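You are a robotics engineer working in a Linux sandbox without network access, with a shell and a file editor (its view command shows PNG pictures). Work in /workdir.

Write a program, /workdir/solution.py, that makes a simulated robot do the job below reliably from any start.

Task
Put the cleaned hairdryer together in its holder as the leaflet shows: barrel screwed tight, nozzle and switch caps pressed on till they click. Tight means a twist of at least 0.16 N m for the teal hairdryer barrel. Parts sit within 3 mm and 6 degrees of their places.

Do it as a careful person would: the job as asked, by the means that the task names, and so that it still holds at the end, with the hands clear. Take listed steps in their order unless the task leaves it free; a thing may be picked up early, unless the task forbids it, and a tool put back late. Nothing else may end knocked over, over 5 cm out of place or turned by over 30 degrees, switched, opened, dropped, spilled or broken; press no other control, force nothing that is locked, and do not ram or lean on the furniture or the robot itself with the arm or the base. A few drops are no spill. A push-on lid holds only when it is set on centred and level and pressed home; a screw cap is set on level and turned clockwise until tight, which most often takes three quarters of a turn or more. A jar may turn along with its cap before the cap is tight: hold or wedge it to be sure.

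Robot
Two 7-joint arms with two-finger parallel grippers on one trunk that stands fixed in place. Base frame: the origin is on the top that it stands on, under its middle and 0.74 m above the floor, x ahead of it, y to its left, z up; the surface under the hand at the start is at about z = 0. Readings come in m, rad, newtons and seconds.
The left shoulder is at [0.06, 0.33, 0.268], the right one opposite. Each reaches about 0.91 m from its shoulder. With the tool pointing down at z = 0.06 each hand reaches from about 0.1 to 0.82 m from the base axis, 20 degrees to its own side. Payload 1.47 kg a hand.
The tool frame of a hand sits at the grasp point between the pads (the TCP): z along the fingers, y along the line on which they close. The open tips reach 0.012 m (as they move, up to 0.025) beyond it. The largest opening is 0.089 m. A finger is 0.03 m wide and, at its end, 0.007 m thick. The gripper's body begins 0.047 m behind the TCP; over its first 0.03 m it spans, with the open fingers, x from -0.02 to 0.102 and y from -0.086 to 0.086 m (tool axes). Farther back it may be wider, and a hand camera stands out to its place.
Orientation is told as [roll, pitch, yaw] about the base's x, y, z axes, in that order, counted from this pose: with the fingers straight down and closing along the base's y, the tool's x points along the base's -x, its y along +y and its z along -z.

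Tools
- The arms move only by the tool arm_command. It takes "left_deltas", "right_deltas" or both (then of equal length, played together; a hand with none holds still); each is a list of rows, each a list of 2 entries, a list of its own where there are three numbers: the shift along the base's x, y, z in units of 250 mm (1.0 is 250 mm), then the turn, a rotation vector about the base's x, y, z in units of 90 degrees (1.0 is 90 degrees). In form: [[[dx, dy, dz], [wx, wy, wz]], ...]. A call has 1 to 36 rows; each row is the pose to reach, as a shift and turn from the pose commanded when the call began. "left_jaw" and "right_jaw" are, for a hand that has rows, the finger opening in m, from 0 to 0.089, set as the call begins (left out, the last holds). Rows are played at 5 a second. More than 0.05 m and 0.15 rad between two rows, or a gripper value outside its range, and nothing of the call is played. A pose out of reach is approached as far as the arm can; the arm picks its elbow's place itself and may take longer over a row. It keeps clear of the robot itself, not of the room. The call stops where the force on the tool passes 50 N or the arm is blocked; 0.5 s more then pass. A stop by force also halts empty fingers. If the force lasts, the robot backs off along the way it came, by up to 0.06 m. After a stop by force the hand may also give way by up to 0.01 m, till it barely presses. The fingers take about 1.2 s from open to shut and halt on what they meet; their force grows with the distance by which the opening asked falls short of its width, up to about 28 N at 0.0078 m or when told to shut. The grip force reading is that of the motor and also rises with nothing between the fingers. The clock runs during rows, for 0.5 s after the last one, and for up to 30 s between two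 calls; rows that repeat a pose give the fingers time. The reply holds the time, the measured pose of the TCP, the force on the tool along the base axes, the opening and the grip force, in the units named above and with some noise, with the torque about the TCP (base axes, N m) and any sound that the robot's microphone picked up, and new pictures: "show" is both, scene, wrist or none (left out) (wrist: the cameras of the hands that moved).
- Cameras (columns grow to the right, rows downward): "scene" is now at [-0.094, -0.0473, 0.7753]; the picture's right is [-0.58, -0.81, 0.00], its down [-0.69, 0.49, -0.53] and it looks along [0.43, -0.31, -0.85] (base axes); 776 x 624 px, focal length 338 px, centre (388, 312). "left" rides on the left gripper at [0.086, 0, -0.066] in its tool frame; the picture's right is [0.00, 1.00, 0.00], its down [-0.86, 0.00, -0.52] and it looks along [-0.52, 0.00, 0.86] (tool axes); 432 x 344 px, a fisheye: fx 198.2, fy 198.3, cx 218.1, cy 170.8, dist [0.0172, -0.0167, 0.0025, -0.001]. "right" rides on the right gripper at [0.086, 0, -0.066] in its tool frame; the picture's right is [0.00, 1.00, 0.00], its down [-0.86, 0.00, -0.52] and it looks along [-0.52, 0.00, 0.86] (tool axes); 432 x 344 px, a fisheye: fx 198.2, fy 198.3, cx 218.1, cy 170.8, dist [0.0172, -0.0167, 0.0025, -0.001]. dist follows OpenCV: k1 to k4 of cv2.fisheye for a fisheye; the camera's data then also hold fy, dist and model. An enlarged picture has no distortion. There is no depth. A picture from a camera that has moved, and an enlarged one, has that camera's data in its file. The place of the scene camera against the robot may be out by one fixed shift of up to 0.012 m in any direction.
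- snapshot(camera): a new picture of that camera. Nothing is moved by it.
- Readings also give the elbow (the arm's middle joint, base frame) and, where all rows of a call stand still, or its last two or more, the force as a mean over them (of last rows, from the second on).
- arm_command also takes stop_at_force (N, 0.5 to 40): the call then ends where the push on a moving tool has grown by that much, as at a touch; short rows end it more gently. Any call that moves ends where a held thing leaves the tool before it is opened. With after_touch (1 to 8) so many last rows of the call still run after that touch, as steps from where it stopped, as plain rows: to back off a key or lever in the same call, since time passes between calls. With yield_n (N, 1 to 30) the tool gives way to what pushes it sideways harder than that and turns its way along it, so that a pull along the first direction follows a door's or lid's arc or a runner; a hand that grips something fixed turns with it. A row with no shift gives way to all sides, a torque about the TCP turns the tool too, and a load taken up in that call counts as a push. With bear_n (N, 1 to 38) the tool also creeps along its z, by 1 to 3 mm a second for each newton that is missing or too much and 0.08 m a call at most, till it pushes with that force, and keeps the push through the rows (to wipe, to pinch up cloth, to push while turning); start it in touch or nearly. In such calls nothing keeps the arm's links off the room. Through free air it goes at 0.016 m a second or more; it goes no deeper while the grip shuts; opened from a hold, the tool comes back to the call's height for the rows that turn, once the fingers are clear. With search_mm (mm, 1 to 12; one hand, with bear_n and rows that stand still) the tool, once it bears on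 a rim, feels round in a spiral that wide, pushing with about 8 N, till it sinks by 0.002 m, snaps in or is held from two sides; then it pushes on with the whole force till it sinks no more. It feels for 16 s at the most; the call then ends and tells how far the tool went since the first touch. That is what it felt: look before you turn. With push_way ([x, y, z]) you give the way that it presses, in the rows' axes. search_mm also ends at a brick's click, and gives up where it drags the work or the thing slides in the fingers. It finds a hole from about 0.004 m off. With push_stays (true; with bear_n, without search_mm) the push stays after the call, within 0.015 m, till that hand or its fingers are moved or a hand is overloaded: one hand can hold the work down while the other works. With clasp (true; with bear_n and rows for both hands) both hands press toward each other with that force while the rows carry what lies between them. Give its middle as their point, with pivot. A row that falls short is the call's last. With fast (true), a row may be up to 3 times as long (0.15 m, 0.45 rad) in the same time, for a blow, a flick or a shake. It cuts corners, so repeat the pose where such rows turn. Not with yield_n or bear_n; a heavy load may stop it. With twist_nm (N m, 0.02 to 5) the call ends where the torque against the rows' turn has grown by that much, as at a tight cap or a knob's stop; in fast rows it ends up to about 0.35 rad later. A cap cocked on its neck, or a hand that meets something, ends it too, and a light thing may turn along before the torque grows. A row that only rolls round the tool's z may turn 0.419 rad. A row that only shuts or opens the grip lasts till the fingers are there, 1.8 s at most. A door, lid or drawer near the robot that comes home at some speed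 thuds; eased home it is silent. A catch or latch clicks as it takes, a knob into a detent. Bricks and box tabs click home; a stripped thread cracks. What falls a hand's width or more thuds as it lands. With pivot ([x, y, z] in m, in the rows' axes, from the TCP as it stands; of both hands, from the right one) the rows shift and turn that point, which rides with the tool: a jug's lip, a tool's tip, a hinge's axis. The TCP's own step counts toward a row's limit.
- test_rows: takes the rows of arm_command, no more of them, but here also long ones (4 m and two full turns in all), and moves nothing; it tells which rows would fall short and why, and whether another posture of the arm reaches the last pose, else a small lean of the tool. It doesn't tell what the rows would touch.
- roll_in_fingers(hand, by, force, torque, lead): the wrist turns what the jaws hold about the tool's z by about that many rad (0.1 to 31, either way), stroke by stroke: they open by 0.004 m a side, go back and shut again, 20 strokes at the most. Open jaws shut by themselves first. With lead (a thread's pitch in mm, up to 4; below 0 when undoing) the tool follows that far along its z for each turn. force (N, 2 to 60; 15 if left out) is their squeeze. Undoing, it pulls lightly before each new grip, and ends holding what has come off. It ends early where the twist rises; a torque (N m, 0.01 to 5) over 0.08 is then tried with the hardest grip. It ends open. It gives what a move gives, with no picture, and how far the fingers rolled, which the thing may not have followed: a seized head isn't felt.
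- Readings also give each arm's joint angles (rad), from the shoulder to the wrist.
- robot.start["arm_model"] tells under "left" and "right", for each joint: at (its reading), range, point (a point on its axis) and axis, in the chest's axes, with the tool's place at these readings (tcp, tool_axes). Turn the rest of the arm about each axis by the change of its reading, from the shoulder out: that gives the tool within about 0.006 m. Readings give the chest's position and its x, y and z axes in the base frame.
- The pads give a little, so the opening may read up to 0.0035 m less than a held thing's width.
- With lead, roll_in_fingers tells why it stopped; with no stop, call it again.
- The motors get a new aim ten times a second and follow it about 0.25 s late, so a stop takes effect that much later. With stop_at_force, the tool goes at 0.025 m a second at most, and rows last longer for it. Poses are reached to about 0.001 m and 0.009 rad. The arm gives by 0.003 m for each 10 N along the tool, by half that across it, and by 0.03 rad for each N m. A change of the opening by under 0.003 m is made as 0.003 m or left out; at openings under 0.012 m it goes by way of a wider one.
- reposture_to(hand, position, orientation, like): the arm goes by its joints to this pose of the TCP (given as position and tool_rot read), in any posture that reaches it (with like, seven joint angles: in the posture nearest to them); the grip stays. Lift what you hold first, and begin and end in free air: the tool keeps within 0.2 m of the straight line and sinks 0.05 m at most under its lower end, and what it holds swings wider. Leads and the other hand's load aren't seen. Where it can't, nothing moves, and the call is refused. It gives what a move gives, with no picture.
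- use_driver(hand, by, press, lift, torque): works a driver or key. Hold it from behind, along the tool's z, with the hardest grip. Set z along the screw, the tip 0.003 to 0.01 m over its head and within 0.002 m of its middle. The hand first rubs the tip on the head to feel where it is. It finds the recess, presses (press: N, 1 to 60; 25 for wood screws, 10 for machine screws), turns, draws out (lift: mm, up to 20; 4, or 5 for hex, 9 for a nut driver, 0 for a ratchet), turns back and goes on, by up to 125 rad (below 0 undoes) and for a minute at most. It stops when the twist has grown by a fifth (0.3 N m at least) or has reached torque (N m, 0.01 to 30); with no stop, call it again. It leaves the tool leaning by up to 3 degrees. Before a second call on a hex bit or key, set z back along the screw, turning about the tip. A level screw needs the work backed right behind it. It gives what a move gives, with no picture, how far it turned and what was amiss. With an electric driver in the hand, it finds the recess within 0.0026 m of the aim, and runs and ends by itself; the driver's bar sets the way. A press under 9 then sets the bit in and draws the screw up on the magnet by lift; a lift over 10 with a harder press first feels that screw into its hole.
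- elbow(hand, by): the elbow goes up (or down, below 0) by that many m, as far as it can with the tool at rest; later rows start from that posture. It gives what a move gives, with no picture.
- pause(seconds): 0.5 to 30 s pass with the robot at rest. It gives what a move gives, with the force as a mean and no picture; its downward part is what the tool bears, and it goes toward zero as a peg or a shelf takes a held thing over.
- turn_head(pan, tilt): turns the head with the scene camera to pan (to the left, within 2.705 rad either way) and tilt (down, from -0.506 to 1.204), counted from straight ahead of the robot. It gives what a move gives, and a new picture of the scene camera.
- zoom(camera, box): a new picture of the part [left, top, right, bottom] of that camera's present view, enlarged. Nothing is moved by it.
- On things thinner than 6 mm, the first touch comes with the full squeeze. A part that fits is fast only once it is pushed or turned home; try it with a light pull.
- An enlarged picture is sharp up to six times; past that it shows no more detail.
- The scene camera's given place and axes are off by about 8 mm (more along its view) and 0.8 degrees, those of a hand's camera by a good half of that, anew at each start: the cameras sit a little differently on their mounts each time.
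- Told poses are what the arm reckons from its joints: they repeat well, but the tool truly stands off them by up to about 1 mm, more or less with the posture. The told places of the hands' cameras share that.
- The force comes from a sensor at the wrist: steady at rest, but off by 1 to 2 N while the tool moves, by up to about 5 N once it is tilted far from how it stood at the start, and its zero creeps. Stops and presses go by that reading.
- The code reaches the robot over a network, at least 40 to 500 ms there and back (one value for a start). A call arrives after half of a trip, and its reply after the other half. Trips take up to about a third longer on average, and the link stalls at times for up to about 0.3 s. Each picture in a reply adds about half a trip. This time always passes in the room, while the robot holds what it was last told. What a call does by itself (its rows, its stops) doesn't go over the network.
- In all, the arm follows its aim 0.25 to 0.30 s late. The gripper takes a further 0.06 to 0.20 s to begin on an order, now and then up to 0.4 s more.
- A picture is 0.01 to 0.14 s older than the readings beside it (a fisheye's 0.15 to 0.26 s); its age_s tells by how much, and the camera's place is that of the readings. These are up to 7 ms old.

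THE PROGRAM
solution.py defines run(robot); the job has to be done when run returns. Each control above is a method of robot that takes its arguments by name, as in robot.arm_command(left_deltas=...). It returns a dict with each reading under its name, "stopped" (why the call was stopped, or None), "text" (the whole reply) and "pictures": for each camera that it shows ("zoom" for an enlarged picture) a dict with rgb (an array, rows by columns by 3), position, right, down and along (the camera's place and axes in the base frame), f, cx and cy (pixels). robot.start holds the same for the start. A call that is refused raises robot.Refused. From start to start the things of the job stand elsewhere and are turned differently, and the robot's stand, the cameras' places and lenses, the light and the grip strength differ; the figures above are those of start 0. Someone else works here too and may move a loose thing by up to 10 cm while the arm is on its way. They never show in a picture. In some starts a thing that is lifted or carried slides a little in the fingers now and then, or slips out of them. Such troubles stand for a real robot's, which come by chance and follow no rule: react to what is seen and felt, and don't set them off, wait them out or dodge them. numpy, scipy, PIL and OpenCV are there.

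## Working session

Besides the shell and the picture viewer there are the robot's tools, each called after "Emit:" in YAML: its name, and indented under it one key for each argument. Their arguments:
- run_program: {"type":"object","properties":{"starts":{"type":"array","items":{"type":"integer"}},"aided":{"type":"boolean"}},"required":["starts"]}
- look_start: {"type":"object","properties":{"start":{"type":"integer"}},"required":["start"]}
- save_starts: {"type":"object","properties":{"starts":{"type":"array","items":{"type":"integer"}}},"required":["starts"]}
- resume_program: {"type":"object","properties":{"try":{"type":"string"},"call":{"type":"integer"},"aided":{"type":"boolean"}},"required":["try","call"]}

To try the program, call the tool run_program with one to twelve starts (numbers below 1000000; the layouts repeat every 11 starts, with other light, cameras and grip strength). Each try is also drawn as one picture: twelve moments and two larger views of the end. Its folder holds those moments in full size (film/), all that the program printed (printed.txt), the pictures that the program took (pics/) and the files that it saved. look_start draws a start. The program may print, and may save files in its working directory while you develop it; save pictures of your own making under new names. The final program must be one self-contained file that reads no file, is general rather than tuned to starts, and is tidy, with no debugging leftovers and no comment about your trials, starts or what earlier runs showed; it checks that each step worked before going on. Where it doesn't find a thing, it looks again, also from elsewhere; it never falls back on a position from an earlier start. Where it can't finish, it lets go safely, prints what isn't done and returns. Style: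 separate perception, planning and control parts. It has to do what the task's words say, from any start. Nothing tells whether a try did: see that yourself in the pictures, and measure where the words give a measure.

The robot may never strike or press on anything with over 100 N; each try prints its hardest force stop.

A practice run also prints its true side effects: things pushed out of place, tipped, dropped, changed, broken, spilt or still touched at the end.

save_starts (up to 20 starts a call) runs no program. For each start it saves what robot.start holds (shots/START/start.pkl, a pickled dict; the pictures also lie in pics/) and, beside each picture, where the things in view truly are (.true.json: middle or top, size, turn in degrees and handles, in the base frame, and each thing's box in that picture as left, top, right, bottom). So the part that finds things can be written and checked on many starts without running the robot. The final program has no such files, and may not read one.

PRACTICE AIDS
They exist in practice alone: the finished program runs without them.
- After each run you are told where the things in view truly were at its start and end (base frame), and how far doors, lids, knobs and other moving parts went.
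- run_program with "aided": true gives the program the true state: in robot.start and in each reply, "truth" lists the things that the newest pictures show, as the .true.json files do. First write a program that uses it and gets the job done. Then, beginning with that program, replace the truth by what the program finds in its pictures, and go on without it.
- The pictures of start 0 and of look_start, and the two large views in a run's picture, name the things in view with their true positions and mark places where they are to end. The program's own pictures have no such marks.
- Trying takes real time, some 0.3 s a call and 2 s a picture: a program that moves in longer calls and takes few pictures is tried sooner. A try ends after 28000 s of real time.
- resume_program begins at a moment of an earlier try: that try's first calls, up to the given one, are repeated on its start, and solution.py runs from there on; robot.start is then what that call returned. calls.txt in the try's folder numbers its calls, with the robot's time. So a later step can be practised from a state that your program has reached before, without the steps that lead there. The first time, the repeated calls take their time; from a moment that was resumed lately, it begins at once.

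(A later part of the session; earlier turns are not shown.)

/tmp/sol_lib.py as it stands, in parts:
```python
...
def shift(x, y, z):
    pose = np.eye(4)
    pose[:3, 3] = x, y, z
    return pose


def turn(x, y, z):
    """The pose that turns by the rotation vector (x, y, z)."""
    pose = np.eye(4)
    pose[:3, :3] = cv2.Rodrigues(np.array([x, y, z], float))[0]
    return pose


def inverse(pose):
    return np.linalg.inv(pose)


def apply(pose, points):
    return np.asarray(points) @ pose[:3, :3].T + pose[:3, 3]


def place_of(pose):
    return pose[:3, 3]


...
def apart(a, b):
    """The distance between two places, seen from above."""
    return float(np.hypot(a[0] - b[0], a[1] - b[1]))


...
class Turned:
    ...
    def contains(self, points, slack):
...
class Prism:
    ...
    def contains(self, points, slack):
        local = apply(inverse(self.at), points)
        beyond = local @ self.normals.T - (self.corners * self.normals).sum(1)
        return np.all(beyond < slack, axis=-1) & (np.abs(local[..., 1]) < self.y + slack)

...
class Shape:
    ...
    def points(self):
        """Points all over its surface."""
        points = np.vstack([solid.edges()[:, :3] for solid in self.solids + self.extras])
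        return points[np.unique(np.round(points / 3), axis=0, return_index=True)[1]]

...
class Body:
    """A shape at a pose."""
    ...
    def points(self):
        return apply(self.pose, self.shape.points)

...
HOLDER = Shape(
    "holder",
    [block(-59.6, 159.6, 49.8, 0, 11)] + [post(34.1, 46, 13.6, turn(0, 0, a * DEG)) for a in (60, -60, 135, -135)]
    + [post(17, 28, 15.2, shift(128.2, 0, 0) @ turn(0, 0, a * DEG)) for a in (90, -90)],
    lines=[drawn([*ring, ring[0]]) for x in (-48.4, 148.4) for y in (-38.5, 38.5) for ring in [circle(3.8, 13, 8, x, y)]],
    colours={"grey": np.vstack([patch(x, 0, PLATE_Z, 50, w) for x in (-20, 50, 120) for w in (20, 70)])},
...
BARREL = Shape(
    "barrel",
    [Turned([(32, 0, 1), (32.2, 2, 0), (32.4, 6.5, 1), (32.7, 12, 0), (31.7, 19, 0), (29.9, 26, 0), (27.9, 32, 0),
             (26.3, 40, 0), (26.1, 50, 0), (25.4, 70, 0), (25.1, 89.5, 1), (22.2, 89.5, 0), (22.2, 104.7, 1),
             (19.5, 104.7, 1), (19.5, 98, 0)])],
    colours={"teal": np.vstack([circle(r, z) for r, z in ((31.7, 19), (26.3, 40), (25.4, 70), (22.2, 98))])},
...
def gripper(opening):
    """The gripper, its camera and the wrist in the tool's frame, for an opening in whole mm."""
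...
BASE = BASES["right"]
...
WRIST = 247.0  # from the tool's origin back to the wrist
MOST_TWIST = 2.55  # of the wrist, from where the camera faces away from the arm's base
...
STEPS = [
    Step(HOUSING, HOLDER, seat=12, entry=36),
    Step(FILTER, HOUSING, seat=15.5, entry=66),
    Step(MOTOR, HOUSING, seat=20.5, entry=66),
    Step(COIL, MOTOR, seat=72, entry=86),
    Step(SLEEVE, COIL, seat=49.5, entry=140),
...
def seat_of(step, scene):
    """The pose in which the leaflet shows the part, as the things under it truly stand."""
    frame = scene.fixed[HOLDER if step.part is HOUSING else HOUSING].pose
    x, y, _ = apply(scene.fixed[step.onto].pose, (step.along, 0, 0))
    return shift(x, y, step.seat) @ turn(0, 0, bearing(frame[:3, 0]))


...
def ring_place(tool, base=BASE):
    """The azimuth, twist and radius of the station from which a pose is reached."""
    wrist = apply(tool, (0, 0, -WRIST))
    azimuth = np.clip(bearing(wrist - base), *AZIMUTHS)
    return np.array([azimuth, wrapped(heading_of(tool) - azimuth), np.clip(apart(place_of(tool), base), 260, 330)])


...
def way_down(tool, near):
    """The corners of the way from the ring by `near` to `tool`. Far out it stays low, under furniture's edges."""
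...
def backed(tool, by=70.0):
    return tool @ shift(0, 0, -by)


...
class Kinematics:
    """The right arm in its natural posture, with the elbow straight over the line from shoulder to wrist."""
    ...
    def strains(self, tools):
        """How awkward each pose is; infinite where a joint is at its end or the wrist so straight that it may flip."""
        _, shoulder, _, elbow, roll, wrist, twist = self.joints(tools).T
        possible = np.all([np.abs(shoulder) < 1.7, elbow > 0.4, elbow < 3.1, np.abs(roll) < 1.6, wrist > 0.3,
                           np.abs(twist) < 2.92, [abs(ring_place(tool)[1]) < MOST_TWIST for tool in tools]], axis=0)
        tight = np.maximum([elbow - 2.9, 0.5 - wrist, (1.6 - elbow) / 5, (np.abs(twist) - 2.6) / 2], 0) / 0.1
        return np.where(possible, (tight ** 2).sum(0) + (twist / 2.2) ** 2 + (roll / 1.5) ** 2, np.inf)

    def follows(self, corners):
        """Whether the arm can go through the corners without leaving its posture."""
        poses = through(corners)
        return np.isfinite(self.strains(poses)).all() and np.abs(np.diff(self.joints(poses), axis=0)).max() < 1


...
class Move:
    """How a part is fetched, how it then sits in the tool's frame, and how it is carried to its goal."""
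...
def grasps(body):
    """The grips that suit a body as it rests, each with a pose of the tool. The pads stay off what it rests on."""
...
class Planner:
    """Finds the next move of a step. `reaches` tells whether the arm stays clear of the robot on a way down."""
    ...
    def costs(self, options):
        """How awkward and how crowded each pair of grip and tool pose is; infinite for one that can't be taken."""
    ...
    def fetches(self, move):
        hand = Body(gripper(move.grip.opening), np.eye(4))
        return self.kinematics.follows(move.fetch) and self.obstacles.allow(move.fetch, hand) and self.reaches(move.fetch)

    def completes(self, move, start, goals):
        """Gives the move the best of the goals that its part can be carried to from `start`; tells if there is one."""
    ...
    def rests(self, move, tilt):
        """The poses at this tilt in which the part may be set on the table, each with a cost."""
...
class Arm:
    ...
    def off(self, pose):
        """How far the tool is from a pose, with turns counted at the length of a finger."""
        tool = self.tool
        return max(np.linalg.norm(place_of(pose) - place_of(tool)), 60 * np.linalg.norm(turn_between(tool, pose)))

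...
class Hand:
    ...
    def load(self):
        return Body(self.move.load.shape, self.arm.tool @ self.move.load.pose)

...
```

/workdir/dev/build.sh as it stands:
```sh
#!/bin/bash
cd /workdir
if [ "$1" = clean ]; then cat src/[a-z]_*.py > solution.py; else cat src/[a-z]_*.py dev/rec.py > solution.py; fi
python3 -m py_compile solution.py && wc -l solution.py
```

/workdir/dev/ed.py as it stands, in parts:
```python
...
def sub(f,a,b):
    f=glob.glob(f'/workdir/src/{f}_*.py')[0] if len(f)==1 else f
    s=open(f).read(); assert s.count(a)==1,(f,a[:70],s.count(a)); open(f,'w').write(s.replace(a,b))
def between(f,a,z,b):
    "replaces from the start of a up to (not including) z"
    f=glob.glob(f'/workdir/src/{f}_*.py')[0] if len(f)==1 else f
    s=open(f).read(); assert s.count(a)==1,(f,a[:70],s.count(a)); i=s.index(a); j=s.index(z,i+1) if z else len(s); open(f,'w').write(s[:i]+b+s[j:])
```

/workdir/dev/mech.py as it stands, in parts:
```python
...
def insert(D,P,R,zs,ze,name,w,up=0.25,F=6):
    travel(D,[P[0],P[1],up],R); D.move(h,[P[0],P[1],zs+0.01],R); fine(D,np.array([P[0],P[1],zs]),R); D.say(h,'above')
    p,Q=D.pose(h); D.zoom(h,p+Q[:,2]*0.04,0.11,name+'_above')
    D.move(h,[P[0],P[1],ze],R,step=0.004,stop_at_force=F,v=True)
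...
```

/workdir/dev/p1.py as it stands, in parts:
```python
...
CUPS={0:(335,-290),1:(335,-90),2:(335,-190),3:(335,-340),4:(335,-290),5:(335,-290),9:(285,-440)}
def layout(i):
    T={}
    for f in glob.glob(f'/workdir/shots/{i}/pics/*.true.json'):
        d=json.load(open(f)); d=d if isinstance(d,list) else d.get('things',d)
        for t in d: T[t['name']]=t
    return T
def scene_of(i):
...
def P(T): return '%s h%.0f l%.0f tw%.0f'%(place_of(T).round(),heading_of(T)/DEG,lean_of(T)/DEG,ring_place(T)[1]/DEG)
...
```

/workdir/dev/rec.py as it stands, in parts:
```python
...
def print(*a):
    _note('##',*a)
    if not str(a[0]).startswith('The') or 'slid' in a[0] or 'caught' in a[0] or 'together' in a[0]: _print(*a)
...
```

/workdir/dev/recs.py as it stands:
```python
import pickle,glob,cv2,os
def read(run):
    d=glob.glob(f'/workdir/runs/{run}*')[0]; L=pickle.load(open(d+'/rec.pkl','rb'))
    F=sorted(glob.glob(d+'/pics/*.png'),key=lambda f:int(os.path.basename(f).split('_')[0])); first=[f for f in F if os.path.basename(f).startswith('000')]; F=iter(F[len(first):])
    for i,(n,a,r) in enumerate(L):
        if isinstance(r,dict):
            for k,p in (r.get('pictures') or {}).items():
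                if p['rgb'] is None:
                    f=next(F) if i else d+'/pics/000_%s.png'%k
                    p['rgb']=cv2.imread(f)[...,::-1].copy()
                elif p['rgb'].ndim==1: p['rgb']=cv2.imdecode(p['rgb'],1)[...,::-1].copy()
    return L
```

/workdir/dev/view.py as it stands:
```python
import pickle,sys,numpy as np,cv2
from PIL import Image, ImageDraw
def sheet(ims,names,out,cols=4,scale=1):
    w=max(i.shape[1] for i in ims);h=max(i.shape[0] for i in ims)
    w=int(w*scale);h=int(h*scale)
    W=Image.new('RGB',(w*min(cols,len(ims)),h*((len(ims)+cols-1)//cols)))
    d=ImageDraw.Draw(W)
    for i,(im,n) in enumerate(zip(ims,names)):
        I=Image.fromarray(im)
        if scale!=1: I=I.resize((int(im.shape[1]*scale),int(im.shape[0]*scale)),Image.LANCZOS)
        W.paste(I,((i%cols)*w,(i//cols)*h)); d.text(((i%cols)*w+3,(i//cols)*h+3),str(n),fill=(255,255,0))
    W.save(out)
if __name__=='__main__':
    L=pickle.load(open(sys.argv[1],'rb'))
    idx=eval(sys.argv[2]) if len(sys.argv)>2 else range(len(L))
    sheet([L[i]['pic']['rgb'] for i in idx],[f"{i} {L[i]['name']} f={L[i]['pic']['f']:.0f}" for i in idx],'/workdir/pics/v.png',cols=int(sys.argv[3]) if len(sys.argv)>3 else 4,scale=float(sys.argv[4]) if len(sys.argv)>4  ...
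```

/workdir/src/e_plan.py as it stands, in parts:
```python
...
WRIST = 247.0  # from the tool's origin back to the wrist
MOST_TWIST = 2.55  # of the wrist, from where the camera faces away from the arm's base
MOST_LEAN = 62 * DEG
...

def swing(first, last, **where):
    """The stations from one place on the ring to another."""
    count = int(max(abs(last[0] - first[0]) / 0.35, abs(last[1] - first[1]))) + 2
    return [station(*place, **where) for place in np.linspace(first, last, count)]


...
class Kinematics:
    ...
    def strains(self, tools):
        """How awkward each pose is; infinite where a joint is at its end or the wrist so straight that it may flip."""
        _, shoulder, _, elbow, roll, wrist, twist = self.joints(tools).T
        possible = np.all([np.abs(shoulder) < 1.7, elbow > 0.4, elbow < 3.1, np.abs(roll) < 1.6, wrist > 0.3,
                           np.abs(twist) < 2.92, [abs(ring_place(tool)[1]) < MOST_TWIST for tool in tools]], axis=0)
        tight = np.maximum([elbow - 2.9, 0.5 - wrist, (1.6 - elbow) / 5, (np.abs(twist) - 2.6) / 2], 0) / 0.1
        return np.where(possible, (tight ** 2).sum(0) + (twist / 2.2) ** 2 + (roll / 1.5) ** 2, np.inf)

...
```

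```bash
cd /workdir && cat dev/p1.py dev/p4.py dev/off.py dev/ed.py; dev/build.sh; cd dev; for n in 0 1 2 3 4 5 6 7 8 9 10; do echo L$n; timeout 500 python3 p1.py $n > /tmp/p1_old_$n.txt 2>&1 & if (( n % 2 == 1 )); then wait; fi; done; wait; cat /tmp/p1_old_9.txt
```

```text
# offline planner check on the true layouts
from off import *
import json,glob
CUPS={0:(335,-290),1:(335,-90),2:(335,-190),3:(335,-340),4:(335,-290),5:(335,-290),9:(285,-440)}
def layout(i):
    T={}
    for f in glob.glob(f'/workdir/shots/{i}/pics/*.true.json'):
        d=json.load(open(f)); d=d if isinstance(d,list) else d.get('things',d)
        for t in d: T[t['name']]=t
    return T
def scene_of(i):
    T=layout(i); sc=Scene(); sc.bare=lambda p,r: True
    for p in PARTS:
        b=true_body(p,T)
        if b is None: print('missing',p.name); continue
        if b.tilt>30:
            b.pose=moved(resting(p,(95.6,0),[t for n,t in T.items() if 'barrel' in n][0]['yaw']*DEG),b.centre*(1,1,0))
        sc.loose[p]=b
    return sc,T
def P(T): return '%s h%.0f l%.0f tw%.0f'%(place_of(T).round(),heading_of(T)/DEG,lean_of(T)/DEG,ring_place(T)[1]/DEG)
if __name__=='__main__':
  for i in map(int,sys.argv[1:]):
    sc,T=scene_of(i)
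    if i not in CUPS: print(i,{n:t['centre'] for n,t in T.items()}); continue
    sc.fixed[HOLDER]=Body(HOLDER,shift(*CUPS[i],0)@turn(0,0,-np.pi/2))
    x0=420 if i==9 else 490
    lf=[t for n,t in T.items() if 'leaflet' in n]
    y0=lf[0]['centre'][1]*1000 if lf else CUPS[i][1]
    sc.boards=np.array([(x0+0.3*z,y0+y,z) for y in range(-170,171,10) for z in range(0,260,10)],float)
    K=Kinematics(pickle.load(open(f'/workdir/shots/{i}/start.pkl','rb')))
    for st in STEPS:
        for n in range(4):
            t=time.time(); m=Planner(sc,st,K,lambda w:True).next_move([])
            if not m: print(i,st.part.name,'NONE',sc.loose[st.part].middle,'%.1fs'%(time.time()-t)); break
            print(i,st.part.name,P(m.fetch[-1]),'->',P(m.tool),m.seats,'top %.0f'%max(p[2,3] for p in m.carry),len(m.carry),'%.1fs'%(time.time()-t))
            if m.seats: break
            sc.loose[st.part]=Body(st.part,m.goal)
        del sc.loose[st.part]; sc.fixed[st.part]=Body(st.part,m.goal if m and m.seats else seat_of(st,sc))
# offline: can each part be got upright from each rest?
from p1 import *
i=1; sc,T=scene_of(i); sc.fixed[HOLDER]=Body(HOLDER,shift(*CUPS[i],0)@turn(0,0,-np.pi/2)); sc.loose={}
K=Kinematics(pickle.load(open(f'/workdir/shots/{i}/start.pkl','rb')))
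st=STEPS[int(sys.argv[1])]; sc.fixed[HOUSING]=Body(HOUSING,seat_of(STEPS[0],sc))
for s in STEPS[1:int(sys.argv[1])]: sc.fixed[s.part]=Body(s.part,seat_of(s,sc))
for rest in st.part.rests[1:]:
  for h in (0,90,180):
    sc.loose[st.part]=Body(st.part,moved(resting(st.part,rest,h*DEG),(380,-400,0))); out=[]; t=time.time()
    for n in range(5):
        m=Planner(sc,st,K,lambda w:True).next_move([])
        if not m: out.append('NONE'); break
        if m.seats: out.append('seat'); break
        tl=tilt_of(m.goal)/DEG; out.append('l%.0f>%.0f x%.0f tw%.0f>%.0f tilt%.0f'%(lean_of(m.fetch[-1])/DEG,lean_of(m.tool)/DEG,apply(m.load.pose,m.grip.point)[0],ring_place(m.fetch[-1])[1]/DEG,ring_place(m.tool)[1]/DEG,tl))
        r=(0,0) if tl<60 else min(st.part.rests,key=lambda r:abs(r[0]-tl))
        sc.loose[st.part]=Body(st.part,moved(resting(st.part,r,bearing(m.goal[:3,2])),Body(st.part,m.goal).middle*(1,1,0)))
    print(st.part.name,rest,h,' | '.join(out),'%.0fs'%(time.time()-t))
    if rest[0]==180: break
# offline helpers: loads the src parts and recorded runs
import glob,pickle,sys,time,os
_src=''.join(open(f).read() for f in sorted(glob.glob('/workdir/src/[a-z]_*.py')))
open('/tmp/sol_lib.py','w').write(_src); sys.path.insert(0,'/tmp')
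from sol_lib import *
from view import sheet
from recs import read
np.set_printoptions(precision=2,suppress=True,linewidth=170)
def tool_of(r,h='right'):
    T=np.eye(4); T[:3,:3]=Rotation.from_euler('xyz',r[h+'_tool_rot']).as_matrix(); return shift(*np.array(r[h+'_position'])*1000)@T@turn(0,np.pi,0)
def load(run,mount=None):
    L=read(run); mount=mount or Mount(); V={}; truth={}
    for i,(n,a,r) in enumerate(L):
        if not isinstance(r,dict): continue
        if 'right_position' in r: hand=Body(gripper(round(r['right_grip_width']*1000)),tool_of(r))
        for t in r.get('truth') or []: truth.setdefault(t['name'],t)
        for k,p in (r.get('pictures') or {}).items():
            if i and k!='scene' and a.get('camera')!='scene': V[i]=View(p,mount,hand); V[i].truth=r.get('truth'); V[i].name=str(i)
    return L,V,truth
def load_old(run,mount,w=89):
    V={}
    for l in pickle.load(open(f'/workdir/runs/{run}/log.pkl','rb')):
        if l.get('pose') is None: continue
        T=shift(*l['pose'][0]*1000); T[:3,:3]=l['pose'][1]; v=View(l['pic'],mount,Body(gripper(w),T)); v.name=l['name']; v.truth=l.get('truth'); V[l['name']]=v
    return V
def true_body(shape,truth):
    truth=list(truth.values()) if isinstance(truth,dict) else truth
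    key=shape.name.replace(' cap',' switch cap'); t=[t for t in truth if key in t['name']]
    if not t: return None
    t=t[0]; c=np.array(t['centre'])*1000; T=shift(*c)@turn(0,0,t['yaw']*DEG)
    T=T@shift(-62 if shape is HOUSING else 0,0,-t['size'][2]*500)
    if abs(T[2,3])<1.2: T[2,3]=0
    b=Body(shape,T); b.tilt=t['tilt']; b.centre=c; return b
def overlay(view,bodies,scale=1,crop=None,others=()):
    im=cv2.resize(view.rgb,None,fx=scale,fy=scale,interpolation=cv2.INTER_CUBIC); us=[]
    for b in bodies:
        p,w=outline(b,view.eye,[b,view.hand,*others]); u=(view.project(p)+0.5)*scale-0.5; us.append(u)
        for a in u:
            if np.abs(a).max()<1e4: cv2.circle(im,(int(a[0]*16),int(a[1]*16)),14,(0,255,0),-1,cv2.LINE_AA,4)
    if crop:
        c=np.vstack(us); c=((c.min(0)+c.max(0))/2).astype(int); im=cv2.getRectSubPix(im,(crop,crop),(float(c[0]),float(c[1])))
    return im
import json
def load_pics(run,mount,w=lambda i:89):
    d=glob.glob(f'/workdir/runs/{run}*')[0]; V={}; s=pickle.load(open('/workdir/shots/1/start.pkl','rb')); cam=inverse(tool_of(s))@View(s['pictures']['right'],mount,None).told
    for f in sorted(glob.glob(d+'/pics/*.png')):
        i=int(os.path.basename(f)[:3])
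        if i and 'scene' not in f:
            p=json.load(open(f[:-4]+'.json')); p['rgb']=cv2.imread(f)[...,::-1].copy(); v=View(p,mount,None); v.hand=Body(gripper(w(i)),v.told@inverse(cam)); v.name=str(i); V[i]=v
    return V
def mt(M): return np.r_[place_of(M.error),turn_between(np.eye(4),M.error)*1000]
import glob
def sub(f,a,b):
    f=glob.glob(f'/workdir/src/{f}_*.py')[0] if len(f)==1 else f
    s=open(f).read(); assert s.count(a)==1,(f,a[:70],s.count(a)); open(f,'w').write(s.replace(a,b))
def between(f,a,z,b):
    "replaces from the start of a up to (not including) z"
    f=glob.glob(f'/workdir/src/{f}_*.py')[0] if len(f)==1 else f
    s=open(f).read(); assert s.count(a)==1,(f,a[:70],s.count(a)); i=s.index(a); j=s.index(z,i+1) if z else len(s); open(f,'w').write(s[:i]+b+s[j:])
1866 solution.py
L0
L1
L2
L3
L4
L5
L6
L7
L8
L9
L10
9 housing [ 182. -612.   30.] h-85 l-0 tw-18 -> [ 285. -495.   42.] h-90 l0 tw-54 True top 88 12 0.6s
9 filter [ 143. -438.   34.] h-48 l35 tw2 -> [ 273. -113.   34.] h60 l35 tw10 False top 136 34 0.9s
9 filter [ 269. -121.   35.] h45 l-0 tw0 -> [ 285. -440.   51.] h-30 l-0 tw-4 True top 125 20 0.5s
9 motor [ 207. -237.   74.] h30 l25 tw-1 -> [ 289. -443.   94.] h-30 l25 tw-3 True top 167 22 0.4s
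9 coil [ 379. -282.   60.] h9 l-0 tw0 -> [ 285. -440.  132.] h-30 l-0 tw-4 True top 167 12 0.4s
9 sleeve [  29. -568.   80.] h262 l15 tw-0 -> [ 287. -441.  130.] h-30 l15 tw-3 True top 246 22 0.4s
9 barrel [ 204. -784.   32.] h147 l35 tw-127 -> [ 161. -687.   68.] h180 l-61 tw-132 False top 135 27 0.3s
9 barrel [ 156. -687.   85.] h-75 l-0 tw-0 -> [ 285. -440.  141.] h120 l0 tw146 True top 247 32 0.4s
9 grille [ 249. -329.   31.] h17 l25 tw11 -> [ 289. -442.  186.] h-30 l25 tw-3 True top 220 18 0.6s
9 nozzle [ 368. -730.   31.] h-53 l-0 tw-1 -> [ 285. -440.  176.] h-60 l0 tw-34 True top 223 17 0.3s
9 red cap [  84. -153.   31.] h58 l25 tw-10 -> [ 289. -505.   74.] h-30 l25 tw5 True top 263 34 0.6s
9 blue cap [ 399. -451.   31.] h-16 l25 tw3 -> [ 289. -542.   74.] h-45 l25 tw-2 True top 165 16 1.1s
```

```bash
cd /workdir && for n in 6 7 8 10; do python3 - <<EOF
import sys; sys.path.insert(0,'/workdir/dev')
import json,glob
for f in glob.glob('/workdir/shots/$n/pics/*scene*.json'):
    if 'true' in f: continue
    d=json.load(open(f)); print($n,d['position'],d['along'])
EOF
done; cat /tmp/p1_old_6.txt /tmp/p1_old_7.txt /tmp/p1_old_8.txt /tmp/p1_old_10.txt | cut -c1-900; grep -h barrel /tmp/p1_old_[0-5].txt; python3 - <<'EOF'
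import cv2,numpy as np,glob
ims=[cv2.imread(glob.glob(f'/workdir/shots/{i}/pics/*scene.png')[0]) for i in (6,7,8,10)]
cv2.imwrite('/workdir/pics/v.png',np.vstack([np.hstack(ims[:2]),np.hstack(ims[2:])]))
EOF
```

```text
6 [-0.0957, -0.0497, 0.7754] [0.4231, -0.3268, -0.8451]
7 [-0.1, -0.0478, 0.771] [0.3818, -0.3035, -0.873]
8 [-0.0926, -0.0412, 0.7731] [0.4364, -0.2668, -0.8593]
10 [-0.0932, -0.0394, 0.7717] [0.4272, -0.2522, -0.8683]
6 {'teal hairdryer housing': [0.183, -0.494, 0.027], 'white lint filter': [0.424, -0.205, 0.011], 'hairdryer fan motor': [0.364, -0.277, 0.033], 'copper heater coil': [0.132, -0.175, 0.034], 'beige mica sleeve': [0.438, -0.705, 0.046], 'steel front grille': [0.447, -0.382, 0.008], 'teal hairdryer barrel': [0.417, -0.581, 0.028], 'black hairdryer nozzle': [0.36, -0.7, 0.031], 'red switch cap': [0.436, -0.105, 0.007], 'blue switch cap': [0.513, -0.169, 0.007], 'pink gift box lid flap': [0.315, -0.077, 0.002], 'pink gift box left lid wing': [0.421, 0.021, 0.002], 'desk bell': [0.7, -0.05, 0.428], 'pink gift box lid': [0.315, 0.024, 0.002], 'pink gift box left back ear': [0.431, 0.131, 0.002], 'pink gift box right lid wing': [0.209, 0.021, 0.002]}
Traceback (most recent call last):
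  File "/workdir/dev/p1.py", line 2, in <module>
    from off import *
  File "/workdir/dev/off.py", line 8, in <module>
    np.set_printoptions(precision=2,suppress=True,linewidth=170)
    ^^
NameError: name 'np' is not defined
8 {'teal hairdryer housing': [0.365, -0.074, 0.027], 'white lint filter': [0.432, -0.288, 0.011], 'hairdryer fan motor': [0.219, -0.043, 0.033], 'copper heater coil': [0.45, 0.046, 0.034], 'beige mica sleeve': [0.326, -0.46, 0.046], 'steel front grille': [0.43, -0.188, 0.008], 'teal hairdryer barrel': [0.35, -0.546, 0.028], 'black hairdryer nozzle': [0.175, -0.523, 0.031], 'red switch cap': [0.198, -0.201, 0.007], 'blue switch cap': [0.138, -0.243, 0.007], 'desk bell': [0.7, 0.1, 0.428], 'empty tissue box': [0.71, -0.25, 0.441], 'snake plant': [0.7, -0.62, 0.575], 'pink gift box lid flap': [0.315, 0.073, 0.002], 'leaflet': [0.591, -0.274, 0.133], 'pink gift box left lid wing': [0.421, 0.171, 0.002]}
10 {'teal hairdryer housing': [0.224, -0.232, 0.027], 'white lint filter': [0.406, 0.014, 0.011], 'hairdryer fan motor': [0.171, -0.013, 0.033], 'copper heater coil': [0.432, -0.296, 0.034], 'beige mica sleeve': [0.389, -0.089, 0.046], 'steel front grille': [0.357, -0.408, 0.008], 'teal hairdryer barrel': [0.398, -0.53, 0.028], 'black hairdryer nozzle': [0.207, -0.528, 0.031], 'red switch cap': [0.127, -0.244, 0.007], 'blue switch cap': [0.262, -0.445, 0.007], 'leaflet': [0.592, -0.22, 0.133], 'pink gift box lid flap': [0.315, 0.123, 0.002], 'empty tissue box': [0.71, -0.2, 0.441], 'pink gift box left lid wing': [0.421, 0.221, 0.002], 'pink gift box lid': [0.315, 0.224, 0.002], 'pink gift box right lid wing': [0.209, 0.221, 0.002]}
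0 barrel [ 285. -572.   32.] h-47 l35 tw0 -> [ 328. -587.   68.] h60 l-61 tw130 False top 148 30 0.2s
0 barrel [ 331. -582.   85.] h-45 l-0 tw-2 -> [ 335. -290.  141.] h150 l0 tw142 True top 247 32 0.5s
1 barrel [ 348. -336.   34.] h-12 l-0 tw-11 -> [ 429. -337.   34.] h270 l-0 tw-89 False top 59 15 0.2s
1 barrel [ 429. -333.   32.] h90 l35 tw69 -> [ 423. -406.   68.] h90 l-61 tw129 False top 120 31 0.4s
1 barrel [ 423. -401.   85.] h-15 l-0 tw-4 -> [335. -90. 141.] h180 l-0 tw139 True top 247 33 0.5s
3 barrel [ 233. -647.   32.] h215 l35 tw-63 -> [ 255. -644.   68.] h210 l-61 tw-122 False top 131 31 0.3s
3 barrel [ 251. -647.   85.] h-60 l-0 tw-1 -> [ 335. -340.  141.] h135 l-0 tw137 True top 247 32 0.5s
4 barrel NONE [ 445.   -214.     28.61] 0.4s
5 barrel [ 331. -574.   34.] h1 l-0 tw43 -> [ 337. -571.   34.] h240 l-0 tw-79 False top 59 24 0.2s
5 barrel [ 339. -568.   32.] h60 l35 tw78 -> [ 328. -587.   68.] h60 l-61 tw130 False top 121 28 0.3s
5 barrel [ 331. -582.   85.] h-45 l-0 tw-2 -> [ 335. -290.  141.] h150 l-0 tw142 True top 247 32 0.5s
```

View /workdir/pics/v.png

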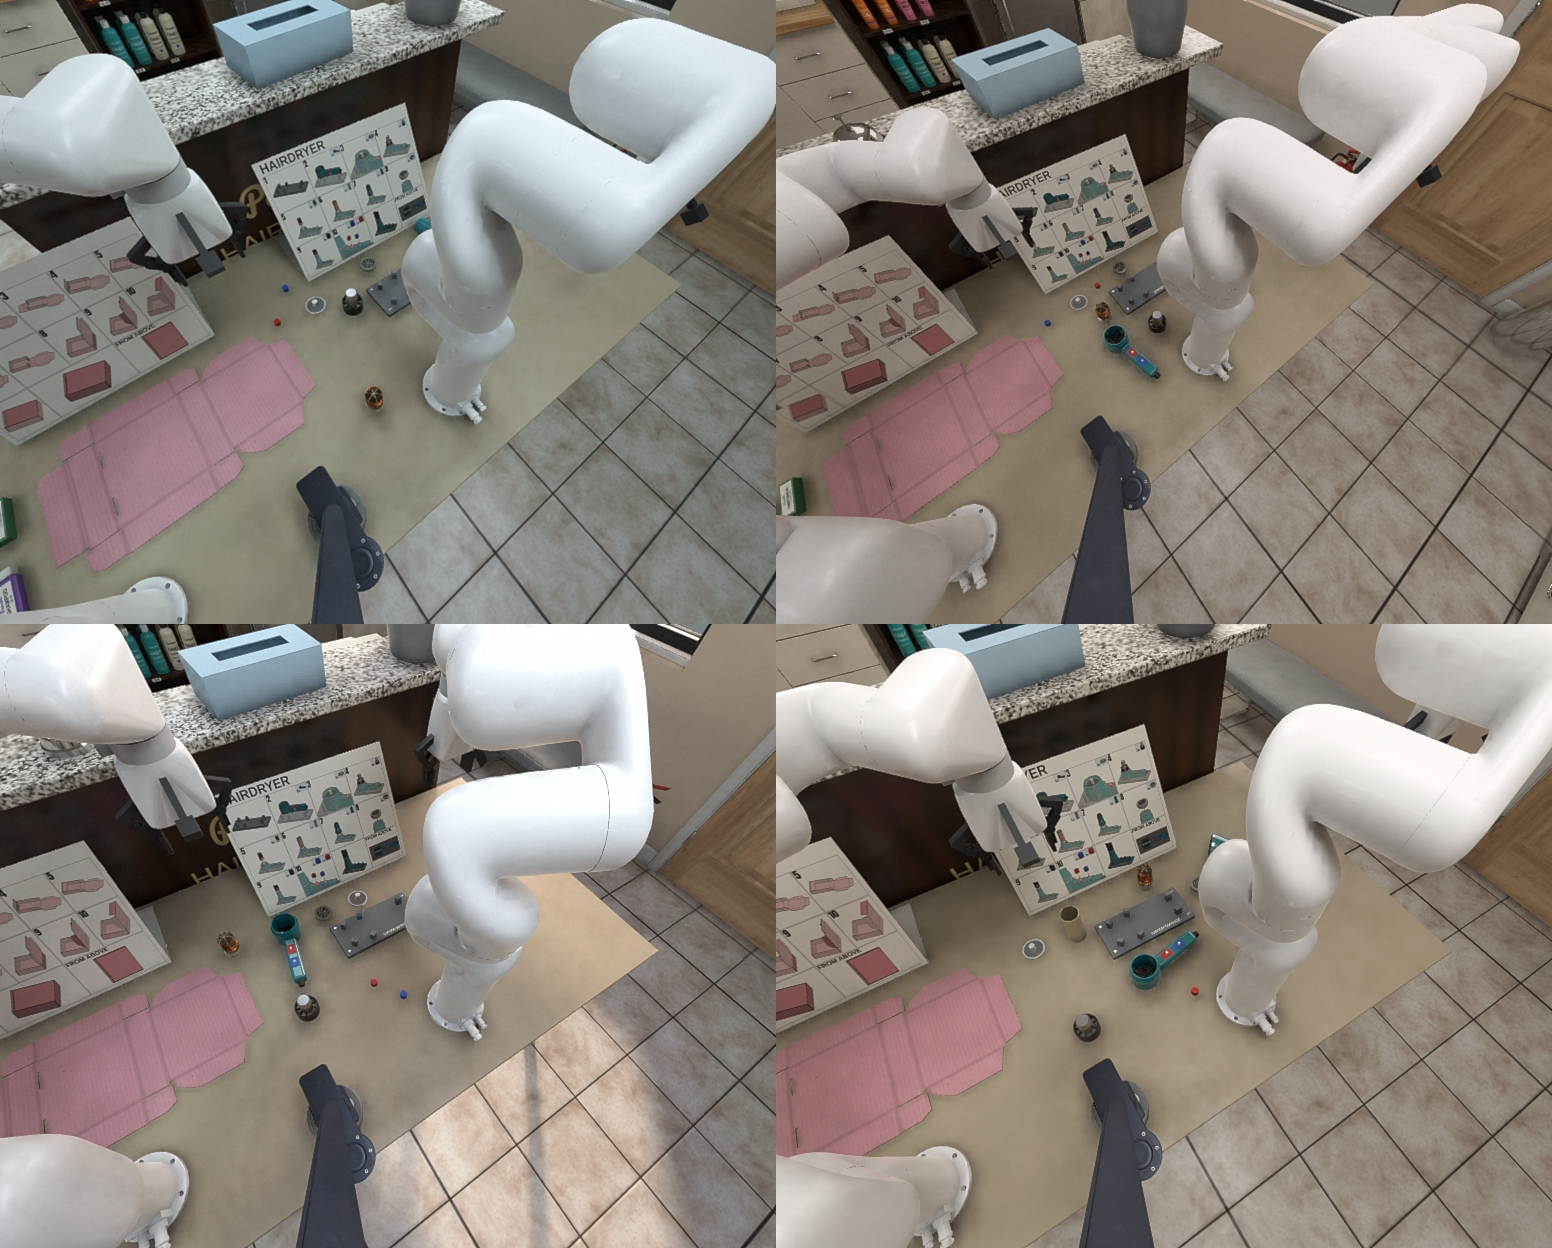

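```bash
cd /workdir && cp -r src src_025 && python3 - <<'EOF'
import sys; sys.path.insert(0,'/workdir/dev')
from ed import *
sub('/workdir/dev/off.py',"open('/tmp/sol_lib.py','w').write(_src); sys.path.insert(0,'/tmp')","_d='/tmp/lib%d'%os.getpid(); os.makedirs(_d,exist_ok=True); open(_d+'/sol_lib.py','w').write(_src); sys.path.insert(0,_d)")
sub('/workdir/dev/p1.py',"9:(285,-440)}","9:(285,-440),6:(335,-390),8:(335,-240),10:(335,-190),7:(335,-390)}")
between('/workdir/dev/p1.py',"    x0=420","    K=Kin","    sc.boards=leaflet(i)\n")
sub('/workdir/dev/p1.py',"def P(T)","def leaflet(i): return np.array([(CUPS[i][0]+155+0.72*z,CUPS[i][1]-34+y,z) for y in range(-205,206,10) for z in range(0,280,7)],float)\ndef P(T)")
EOF
cd dev; python3 - <<'EOF'
from p1 import *
for i in range(11):
    T=layout(i); print(i,CUPS[i],[(n[:8],t['centre']) for n,t in T.items() if n in('leaflet','desk bell','empty tissue box')], [t['size'] for n,t in T.items() if n=='leaflet'])
EOF
python3 - <<'EOF'
import pickle,glob
import numpy as np
EOF
grep -h "barrel" ../runs/024_start15/dev.txt | grep PLAN
```

```text
0 (335, -290) [('desk bel', [0.7, 0.05, 0.428])] []
1 (335, -90) [('empty ti', [0.71, -0.1, 0.441]), ('leaflet', [0.586, -0.097, 0.133]), ('desk bel', [0.7, 0.25, 0.428])] [[0.42, 0.193, 0.265]]
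2 (335, -190) [('desk bel', [0.7, 0.15, 0.428]), ('empty ti', [0.71, -0.2, 0.441]), ('leaflet', [0.592, -0.22, 0.133])] [[0.42, 0.193, 0.265]]
3 (335, -340) [('desk bel', [0.7, 0.0, 0.428]), ('leaflet', [0.584, -0.311, 0.133])] [[0.42, 0.193, 0.265]]
4 (335, -290) [('leaflet', [0.592, -0.32, 0.133]), ('empty ti', [0.71, -0.3, 0.441])] [[0.42, 0.193, 0.265]]
5 (335, -290) [('desk bel', [0.7, 0.05, 0.428]), ('leaflet', [0.592, -0.32, 0.133])] [[0.42, 0.193, 0.265]]
6 (335, -390) [('desk bel', [0.7, -0.05, 0.428])] []
7 (335, -390) [('leaflet', [0.587, -0.29, 0.133]), ('desk bel', [0.7, 0.05, 0.428])] [[0.42, 0.193, 0.265]]
8 (335, -240) [('desk bel', [0.7, 0.1, 0.428]), ('empty ti', [0.71, -0.25, 0.441]), ('leaflet', [0.591, -0.274, 0.133])] [[0.42, 0.193, 0.265]]
9 (285, -440) [('desk bel', [0.65, -0.1, 0.428]), ('leaflet', [0.542, 0.19, 0.133])] [[0.42, 0.193, 0.265]]
10 (335, -190) [('leaflet', [0.592, -0.22, 0.133]), ('empty ti', [0.71, -0.2, 0.441])] [[0.42, 0.193, 0.265]]
240 PLAN barrel ('[ 438. -206.   36.] h131 l35 tw92', '->', '[245. -99.  63.] h150 l-61 tw132', False) [-0.35 -0.76  0.38  2.51  0.26  1.37  0.29]
261 PLAN barrel ('[237. -94.  85.] h60 l-0 tw7', '->', '[ 334. -291.  141.] h150 l0 tw142', True) [ 0.23 -0.63  0.07  2.47  0.04  1.3  -2.33]
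```

```bash
cd /workdir && python3 - <<'EOF'
import sys; sys.path.insert(0,'/workdir/dev')
from ed import *
sub('/workdir/dev/p1.py',"7:(335,-390)","7:(335,-290)")
sub('/workdir/dev/p1.py',"(CUPS[i][0]+155+0.72*z,CUPS[i][1]-34+y,z) for y in range(-205,206,10)","(CUPS[i][0]+160+0.33*z,CUPS[i][1]+{1:-7,3:29,7:0}.get(i,-30)+y,z) for y in range(-215,216,10)")
EOF
cd dev; (python3 p1.py 0 1 2 3 4 5 > /tmp/o1.txt & python3 p1.py 6 7 8 9 10 > /tmp/o2.txt; wait); cat /tmp/o1.txt /tmp/o2.txt > /tmp/old.txt; grep -c . /tmp/old.txt; grep NONE /tmp/old.txt
cd ..; python3 - <<'EOF'
import sys; sys.path.insert(0,'/workdir/dev')
from ed import *
sub('e',"MOST_TWIST = 2.55","FREE_RADIUS = 450.0  # farther from the arm's base furniture may overhang, except straight above the parts\nMOST_TWIST = 2.55")
sub('e','''        possible = np.all([np.abs(shoulder) < 1.7, elbow > 0.4, elbow < 3.1, np.abs(roll) < 1.6, wrist > 0.3,
                           np.abs(twist) < 2.92, [abs(ring_place(tool)[1]) < MOST_TWIST for tool in tools]], axis=0)
''','''        possible = np.all([np.abs(shoulder) < 1.7, elbow > 0.4, elbow < 3.1, np.abs(roll) < 1.6, wrist > 0.3,
                           np.abs(twist) < 2.92, [in_bounds(tool) for tool in tools]], axis=0)
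''')
sub('e','''def swing(first''','''def in_bounds(tool):
    """Whether the wrist is neither wound up too far nor leaning out to where there may be furniture."""
    room = max(FREE_RADIUS, apart(place_of(tool), BASE) + 15)
    return abs(ring_place(tool)[1]) < MOST_TWIST and apart(apply(tool, (0, 0, -WRIST)), BASE) < room


def swing(first''')
EOF
cd dev; (python3 p1.py 0 1 2 3 4 5 > /tmp/o1.txt & python3 p1.py 6 7 8 9 10 > /tmp/o2.txt; wait); cat /tmp/o1.txt /tmp/o2.txt > /tmp/new.txt; diff <(sed 's/ [0-9.]*s$//' /tmp/old.txt) <(sed 's/ [0-9.]*s$//' /tmp/new.txt) | cut -c1-130 | grep '^[<>]'
```

```text
129
4 barrel NONE [ 445.   -214.     28.61] 0.5s
< 0 barrel [ 285. -572.   32.] h-47 l35 tw0 -> [ 328. -587.   68.] h60 l-61 tw130 False top 148 30
< 0 barrel [ 331. -582.   85.] h-45 l-0 tw-2 -> [ 335. -290.  141.] h150 l0 tw142 True top 247 32
> 0 barrel [ 283. -569.   34.] h-47 l-0 tw0 -> [ 304. -611.   34.] h30 l0 tw79 False top 59 15
> 0 barrel [ 307. -609.   32.] h30 l35 tw59 -> [ 288. -620.   68.] h30 l-61 tw114 False top 145 30
> 0 barrel [ 293. -618.   85.] h-45 l-0 tw6 -> [ 335. -290.  141.] h150 l0 tw142 True top 247 32
< 1 barrel [ 423. -384.   32.] h90 l35 tw76 -> [ 423. -406.   68.] h90 l-61 tw129 False top 100 28
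< 1 barrel [ 423. -401.   85.] h-15 l-0 tw-4 -> [335. -90. 141.] h180 l-0 tw139 True top 247 33
< 1 grille [442. -40.  31.] h158 l-0 tw121 -> [335. -90. 186.] h90 l0 tw49 True top 214 20
> 1 barrel [ 423. -384.   32.] h90 l35 tw76 -> [ 407. -455.   68.] h60 l-61 tw112 False top 100 32
> 1 barrel [ 410. -450.   85.] h-15 l-0 tw4 -> [335. -90. 141.] h180 l-0 tw139 True top 247 33
> 1 grille [442. -40.  31.] h158 l-0 tw121 -> [335. -90. 186.] h45 l0 tw4 True top 214 25
< 1 red cap [276. 105.  31.] h71 l25 tw6 -> [ 339. -155.   74.] h-30 l25 tw-48 True top 263 28
< 1 blue cap [326. 151.  31.] h14 l25 tw-40 -> [ 340. -187.   74.] h15 l25 tw-9 True top 263 24
> 1 red cap [269. 102.  31.] h161 l25 tw93 -> [ 339. -155.   74.] h-30 l25 tw-48 True top 263 37
> 1 blue cap [325. 147.  31.] h-31 l25 tw-81 -> [ 340. -187.   74.] h15 l25 tw-9 True top 263 22
< 2 red cap [161.  66.  31.] h78 l25 tw10 -> [ 339. -255.   74.] h-30 l25 tw-34 True top 263 26
< 2 blue cap [281. -39.  31.] h54 l25 tw1 -> [ 340. -287.   74.] h15 l25 tw5 True top 263 21
> 2 red cap [165.  60.  31.] h-12 l25 tw-73 -> [ 339. -255.   74.] h-30 l25 tw-34 True top 263 25
> 2 blue cap [283. -44.  31.] h-6 l25 tw-46 -> [ 340. -287.   74.] h15 l25 tw5 True top 263 18
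< 4 red cap [360. -35.  31.] h42 l25 tw-2 -> [ 339. -355.   74.] h-30 l25 tw-18 True top 263 24
< 4 blue cap [ 407. -150.   31.] h73 l25 tw36 -> [ 340. -390.   74.] h-15 l25 tw-2 True top 263 22
> 4 red cap [353. -34.  31.] h132 l25 tw73 -> [ 339. -355.   74.] h-30 l25 tw-18 True top 263 35
> 4 blue cap [ 404. -150.   31.] h103 l25 tw62 -> [ 340. -390.   74.] h-15 l25 tw-2 True top 263 26
< 5 barrel [ 339. -568.   32.] h60 l35 tw78 -> [ 328. -587.   68.] h60 l-61 tw130 False top 121 28
< 5 barrel [ 331. -582.   85.] h-45 l-0 tw-2 -> [ 335. -290.  141.] h150 l-0 tw142 True top 247 32
> 5 barrel [ 339. -568.   32.] h60 l35 tw78 -> [ 333. -578.   68.] h240 l-61 tw-111 False top 192 41
> 5 barrel [ 331. -582.   85.] h-45 l-0 tw-2 -> [ 335. -290.  141.] h150 l0 tw142 True top 247 32
< 5 red cap [ 371. -134.   31.] h43 l25 tw8 -> [ 339. -355.   74.] h-30 l25 tw-18 True top 263 22
> 5 red cap [ 366. -133.   31.] h103 l25 tw56 -> [ 339. -355.   74.] h-30 l25 tw-18 True top 263 28
< 6 barrel [ 415. -565.   32.] h96 l35 tw111 -> [ 200. -673.   68.] h30 l-61 tw126 False top 196 37
< 6 barrel [ 205. -671.   85.] h-60 l-0 tw7 -> [ 335. -390.  141.] h120 l-0 tw132 True top 247 29
> 6 barrel [ 415. -565.   32.] h96 l35 tw111 -> [ 209. -668.   68.] h210 l-61 tw-116 False top 221 49
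> 6 barrel [ 205. -671.   85.] h-60 l-0 tw7 -> [ 335. -390.  141.] h120 l0 tw132 True top 247 29
< 6 red cap [ 440. -102.   31.] h30 l25 tw-1 -> [ 339. -455.   74.] h-30 l25 tw-4 True top 263 26
< 6 blue cap [ 516. -165.   31.] h59 l25 tw32 -> [ 339. -491.   74.] h-30 l25 tw-0 True top 254 28
> 6 red cap [ 432. -101.   31.] h135 l25 tw90 -> [ 339. -455.   74.] h-30 l25 tw-4 True top 263 36
> 6 blue cap [ 510. -164.   31.] h119 l25 tw86 -> [ 339. -491.   74.] h-30 l25 tw-0 True top 254 33
< 7 barrel [ 216. -621.   32.] h210 l35 tw-65 -> [ 328. -587.   68.] h60 l-61 tw130 False top 100 44
< 7 barrel [ 331. -582.   85.] h-45 l-0 tw-2 -> [ 335. -290.  141.] h150 l0 tw142 True top 247 32
> 7 barrel [ 216. -621.   32.] h210 l35 tw-65 -> [ 255. -644.   68.] h210 l-61 tw-122 False top 114 31
> 7 barrel [ 251. -647.   85.] h-60 l-0 tw-1 -> [ 335. -290.  141.] h150 l0 tw142 True top 247 33
< 7 blue cap [407. -34.  31.] h33 l25 tw-6 -> [ 340. -390.   74.] h-15 l25 tw-2 True top 263 24
> 7 blue cap [399. -34.  31.] h138 l25 tw84 -> [ 340. -390.   74.] h-15 l25 tw-2 True top 263 32
< 8 barrel [ 352. -530.   32.] h262 l-35 tw-87 -> [ 335. -522.   68.] h-30 l61 tw3 False top 100 26
> 8 barrel [ 352. -530.   32.] h262 l-35 tw-87 -> [ 328. -524.   68.] h240 l61 tw-53 False top 100 31
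< 8 grille [ 430. -188.   31.] h50 l-0 tw29 -> [ 335. -240.  186.] h15 l-0 tw-3 True top 214 11
> 8 grille [ 430. -188.   31.] h50 l-0 tw29 -> [ 335. -240.  186.] h45 l-0 tw27 True top 214 8
< 9 filter [ 143. -438.   34.] h-48 l35 tw2 -> [ 332. -127.   34.] h30 l35 tw-5 False top 138 32
< 9 filter [ 324. -131.   35.] h30 l-0 tw-7 -> [ 285. -440.   51.] h-30 l-0 tw-4 True top 125 20
> 9 filter [ 143. -438.   34.] h-48 l35 tw2 -> [ 273. -113.   34.] h60 l35 tw10 False top 136 34
> 9 filter [ 269. -121.   35.] h45 l-0 tw0 -> [ 285. -440.   51.] h-30 l-0 tw-4 True top 125 20
< 9 barrel [ 204. -784.   32.] h147 l35 tw-127 -> [ 161. -687.   68.] h180 l-61 tw-132 False top 135 27
< 9 barrel [ 156. -687.   85.] h-75 l-0 tw-0 -> [ 285. -440.  141.] h120 l0 tw146 True top 247 32
> 9 barrel [ 204. -784.   32.] h147 l35 tw-127 -> [ 160. -685.   68.] h210 l-61 tw-109 False top 145 30
> 9 barrel [ 156. -687.   85.] h-75 l-0 tw0 -> [ 285. -440.  141.] h120 l0 tw146 True top 247 32
< 10 barrel [ 411. -540.   32.] h-39 l35 tw-6 -> [ 200. -673.   68.] h30 l-61 tw126 False top 150 31
< 10 barrel [ 205. -671.   85.] h-60 l-0 tw7 -> [ 335. -190.  141.] h165 l0 tw138 True top 247 35
> 10 barrel [ 408. -538.   34.] h-39 l-0 tw-8 -> [ 357. -553.   34.] h240 l-0 tw-83 False top 66 20
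> 10 barrel [ 355. -556.   32.] h240 l35 tw-63 -> [ 360. -547.   68.] h60 l-61 tw124 False top 150 40
> 10 barrel [ 363. -542.   85.] h-30 l-0 tw5 -> [ 335. -190.  141.] h165 l-0 tw138 True top 247 33
```

```bash
cd /workdir/dev && cat > p5.py <<'EOF'
from p1 import *
i=4; sc,T=scene_of(i); sc.fixed[HOLDER]=Body(HOLDER,shift(*CUPS[i],0)@turn(0,0,-np.pi/2)); sc.boards=leaflet(i)
K=Kinematics(pickle.load(open(f'/workdir/shots/{i}/start.pkl','rb')))
for s in STEPS[:5]: sc.fixed[s.part]=Body(s.part,seat_of(s,sc)); del sc.loose[s.part]
pl=Planner(sc,STEPS[5],K,lambda w:True); b=sc.loose[BARREL]; o=list(grasps(b)); print(b.points.max(0),[ (x.shape.name,x.middle) for x in sc.loose.values()])
for (g,t),c,s in zip(o,pl.costs(o),K.strains([t for _,t in o])):
    if not np.isfinite(s): continue
    h=Body(gripper(g.opening),t); m=Move(g,way_down(t,backed(t)),Body(BARREL,inverse(t)@b.pose))
    print(P(t),'%.1f %.1f'%(s,c),[int(h.contains(p,mg).sum()) for p,mg in pl.obstacles.groups], np.isfinite(c) and (K.follows(m.fetch),pl.fetches(m),[pl.completes(m,t,pl.rests(m,x)) for x in (0,95.6)],gripper(round(g.width+2)).contains(m.load.points).any()))
print(pl.free_spots)
EOF
python3 p5.py
```

```text
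[ 477.55 -157.96   65.57] [('barrel', array([ 445.  , -214.  ,   28.61])), ('grille', array([ 204. , -427. ,    7.7])), ('nozzle', array([ 346.05, -535.09,   31.  ])), ('red cap', array([356. , -38. ,   6.9])), ('blue cap', array([ 405. , -155. ,    6.9]))]
[ 448. -202.   34.] h78 l-0 tw60 0.2 inf [0, 0, 26] False
[ 449. -193.   34.] h78 l-0 tw59 0.2 inf [0, 0, 31] False
[ 446. -210.   34.] h78 l-0 tw61 0.3 inf [0, 0, 24] False
[ 448. -200.   33.] h78 l15 tw52 0.1 inf [0, 0, 28] False
[ 446. -209.   36.] h78 l15 tw53 0.2 inf [0, 0, 26] False
[ 447. -203.   33.] h78 l-15 tw68 1.9 inf [0, 0, 25] False
[ 449. -195.   36.] h78 l-15 tw67 1.9 inf [0, 0, 28] False
[ 445. -212.   31.] h78 l-15 tw69 2.0 inf [0, 0, 22] False
[ 447. -204.   33.] h78 l-25 tw74 1.5 inf [0, 0, 23] False
[ 449. -196.   37.] h78 l-25 tw73 1.5 inf [0, 0, 24] False
[ 445. -212.   29.] h78 l-25 tw76 1.5 inf [0, 0, 22] False
[ 447. -205.   32.] h78 l-35 tw80 1.9 inf [0, 0, 24] False
[ 448. -198.   38.] h78 l-35 tw79 1.9 inf [0, 0, 23] False
[ 445. -212.   29.] h78 l-35 tw81 1.9 inf [0, 0, 23] False
[ 447. -206.   32.] h78 l-45 tw86 2.3 inf [0, 0, 25] False
[ 448. -200.   38.] h78 l-45 tw85 2.2 inf [0, 0, 22] False
[ 445. -212.   28.] h78 l-45 tw87 2.3 inf [0, 0, 22] False
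[ 447. -207.   31.] h78 l-55 tw90 3.0 inf [0, 0, 26] False
[ 448. -202.   38.] h78 l-55 tw89 2.8 inf [0, 0, 23] False
[ 445. -212.   27.] h78 l-55 tw91 3.1 inf [0, 0, 27] False
[ 448. -202.   34.] h258 l-0 tw-120 0.9 inf [0, 0, 26] False
[ 446. -210.   34.] h258 l-0 tw-119 0.9 inf [0, 0, 24] False
[ 449. -193.   34.] h258 l-0 tw-121 0.9 inf [0, 0, 31] False
[ 447. -203.   33.] h258 l15 tw-112 1.8 inf [0, 0, 25] False
[ 445. -212.   31.] h258 l15 tw-111 1.9 inf [0, 0, 22] False
[ 449. -195.   36.] h258 l15 tw-113 1.8 inf [0, 0, 28] False
[ 447. -204.   33.] h258 l25 tw-106 0.9 inf [0, 0, 23] False
[ 445. -212.   29.] h258 l25 tw-104 0.8 inf [0, 0, 22] False
[ 449. -196.   37.] h258 l25 tw-107 0.9 inf [0, 0, 24] False
[ 447. -205.   32.] h258 l35 tw-100 0.8 inf [0, 0, 24] False
[ 445. -212.   29.] h258 l35 tw-99 0.8 inf [0, 0, 23] False
[ 448. -198.   38.] h258 l35 tw-101 0.8 inf [0, 0, 23] False
[ 447. -206.   32.] h258 l45 tw-94 0.9 inf [0, 0, 25] False
[ 445. -212.   28.] h258 l45 tw-93 0.9 inf [0, 0, 22] False
[ 448. -200.   38.] h258 l45 tw-95 0.9 inf [0, 0, 22] False
[ 447. -207.   31.] h258 l55 tw-90 1.0 inf [0, 0, 26] False
[ 445. -212.   27.] h258 l55 tw-89 1.0 inf [0, 0, 27] False
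[ 448. -202.   38.] h258 l55 tw-91 1.0 inf [0, 0, 23] False
[ 448. -200.   33.] h258 l-15 tw-128 1.3 inf [0, 0, 28] False
[ 446. -209.   36.] h258 l-15 tw-127 1.3 inf [0, 0, 26] False
[array([ 268.6, -121.4,    0. ]), array([ 216.47, -122.35,    0.  ]), array([237.54, -94.4 ,   0.  ]), array([ 243.85, -146.15,    0.  ])]
```

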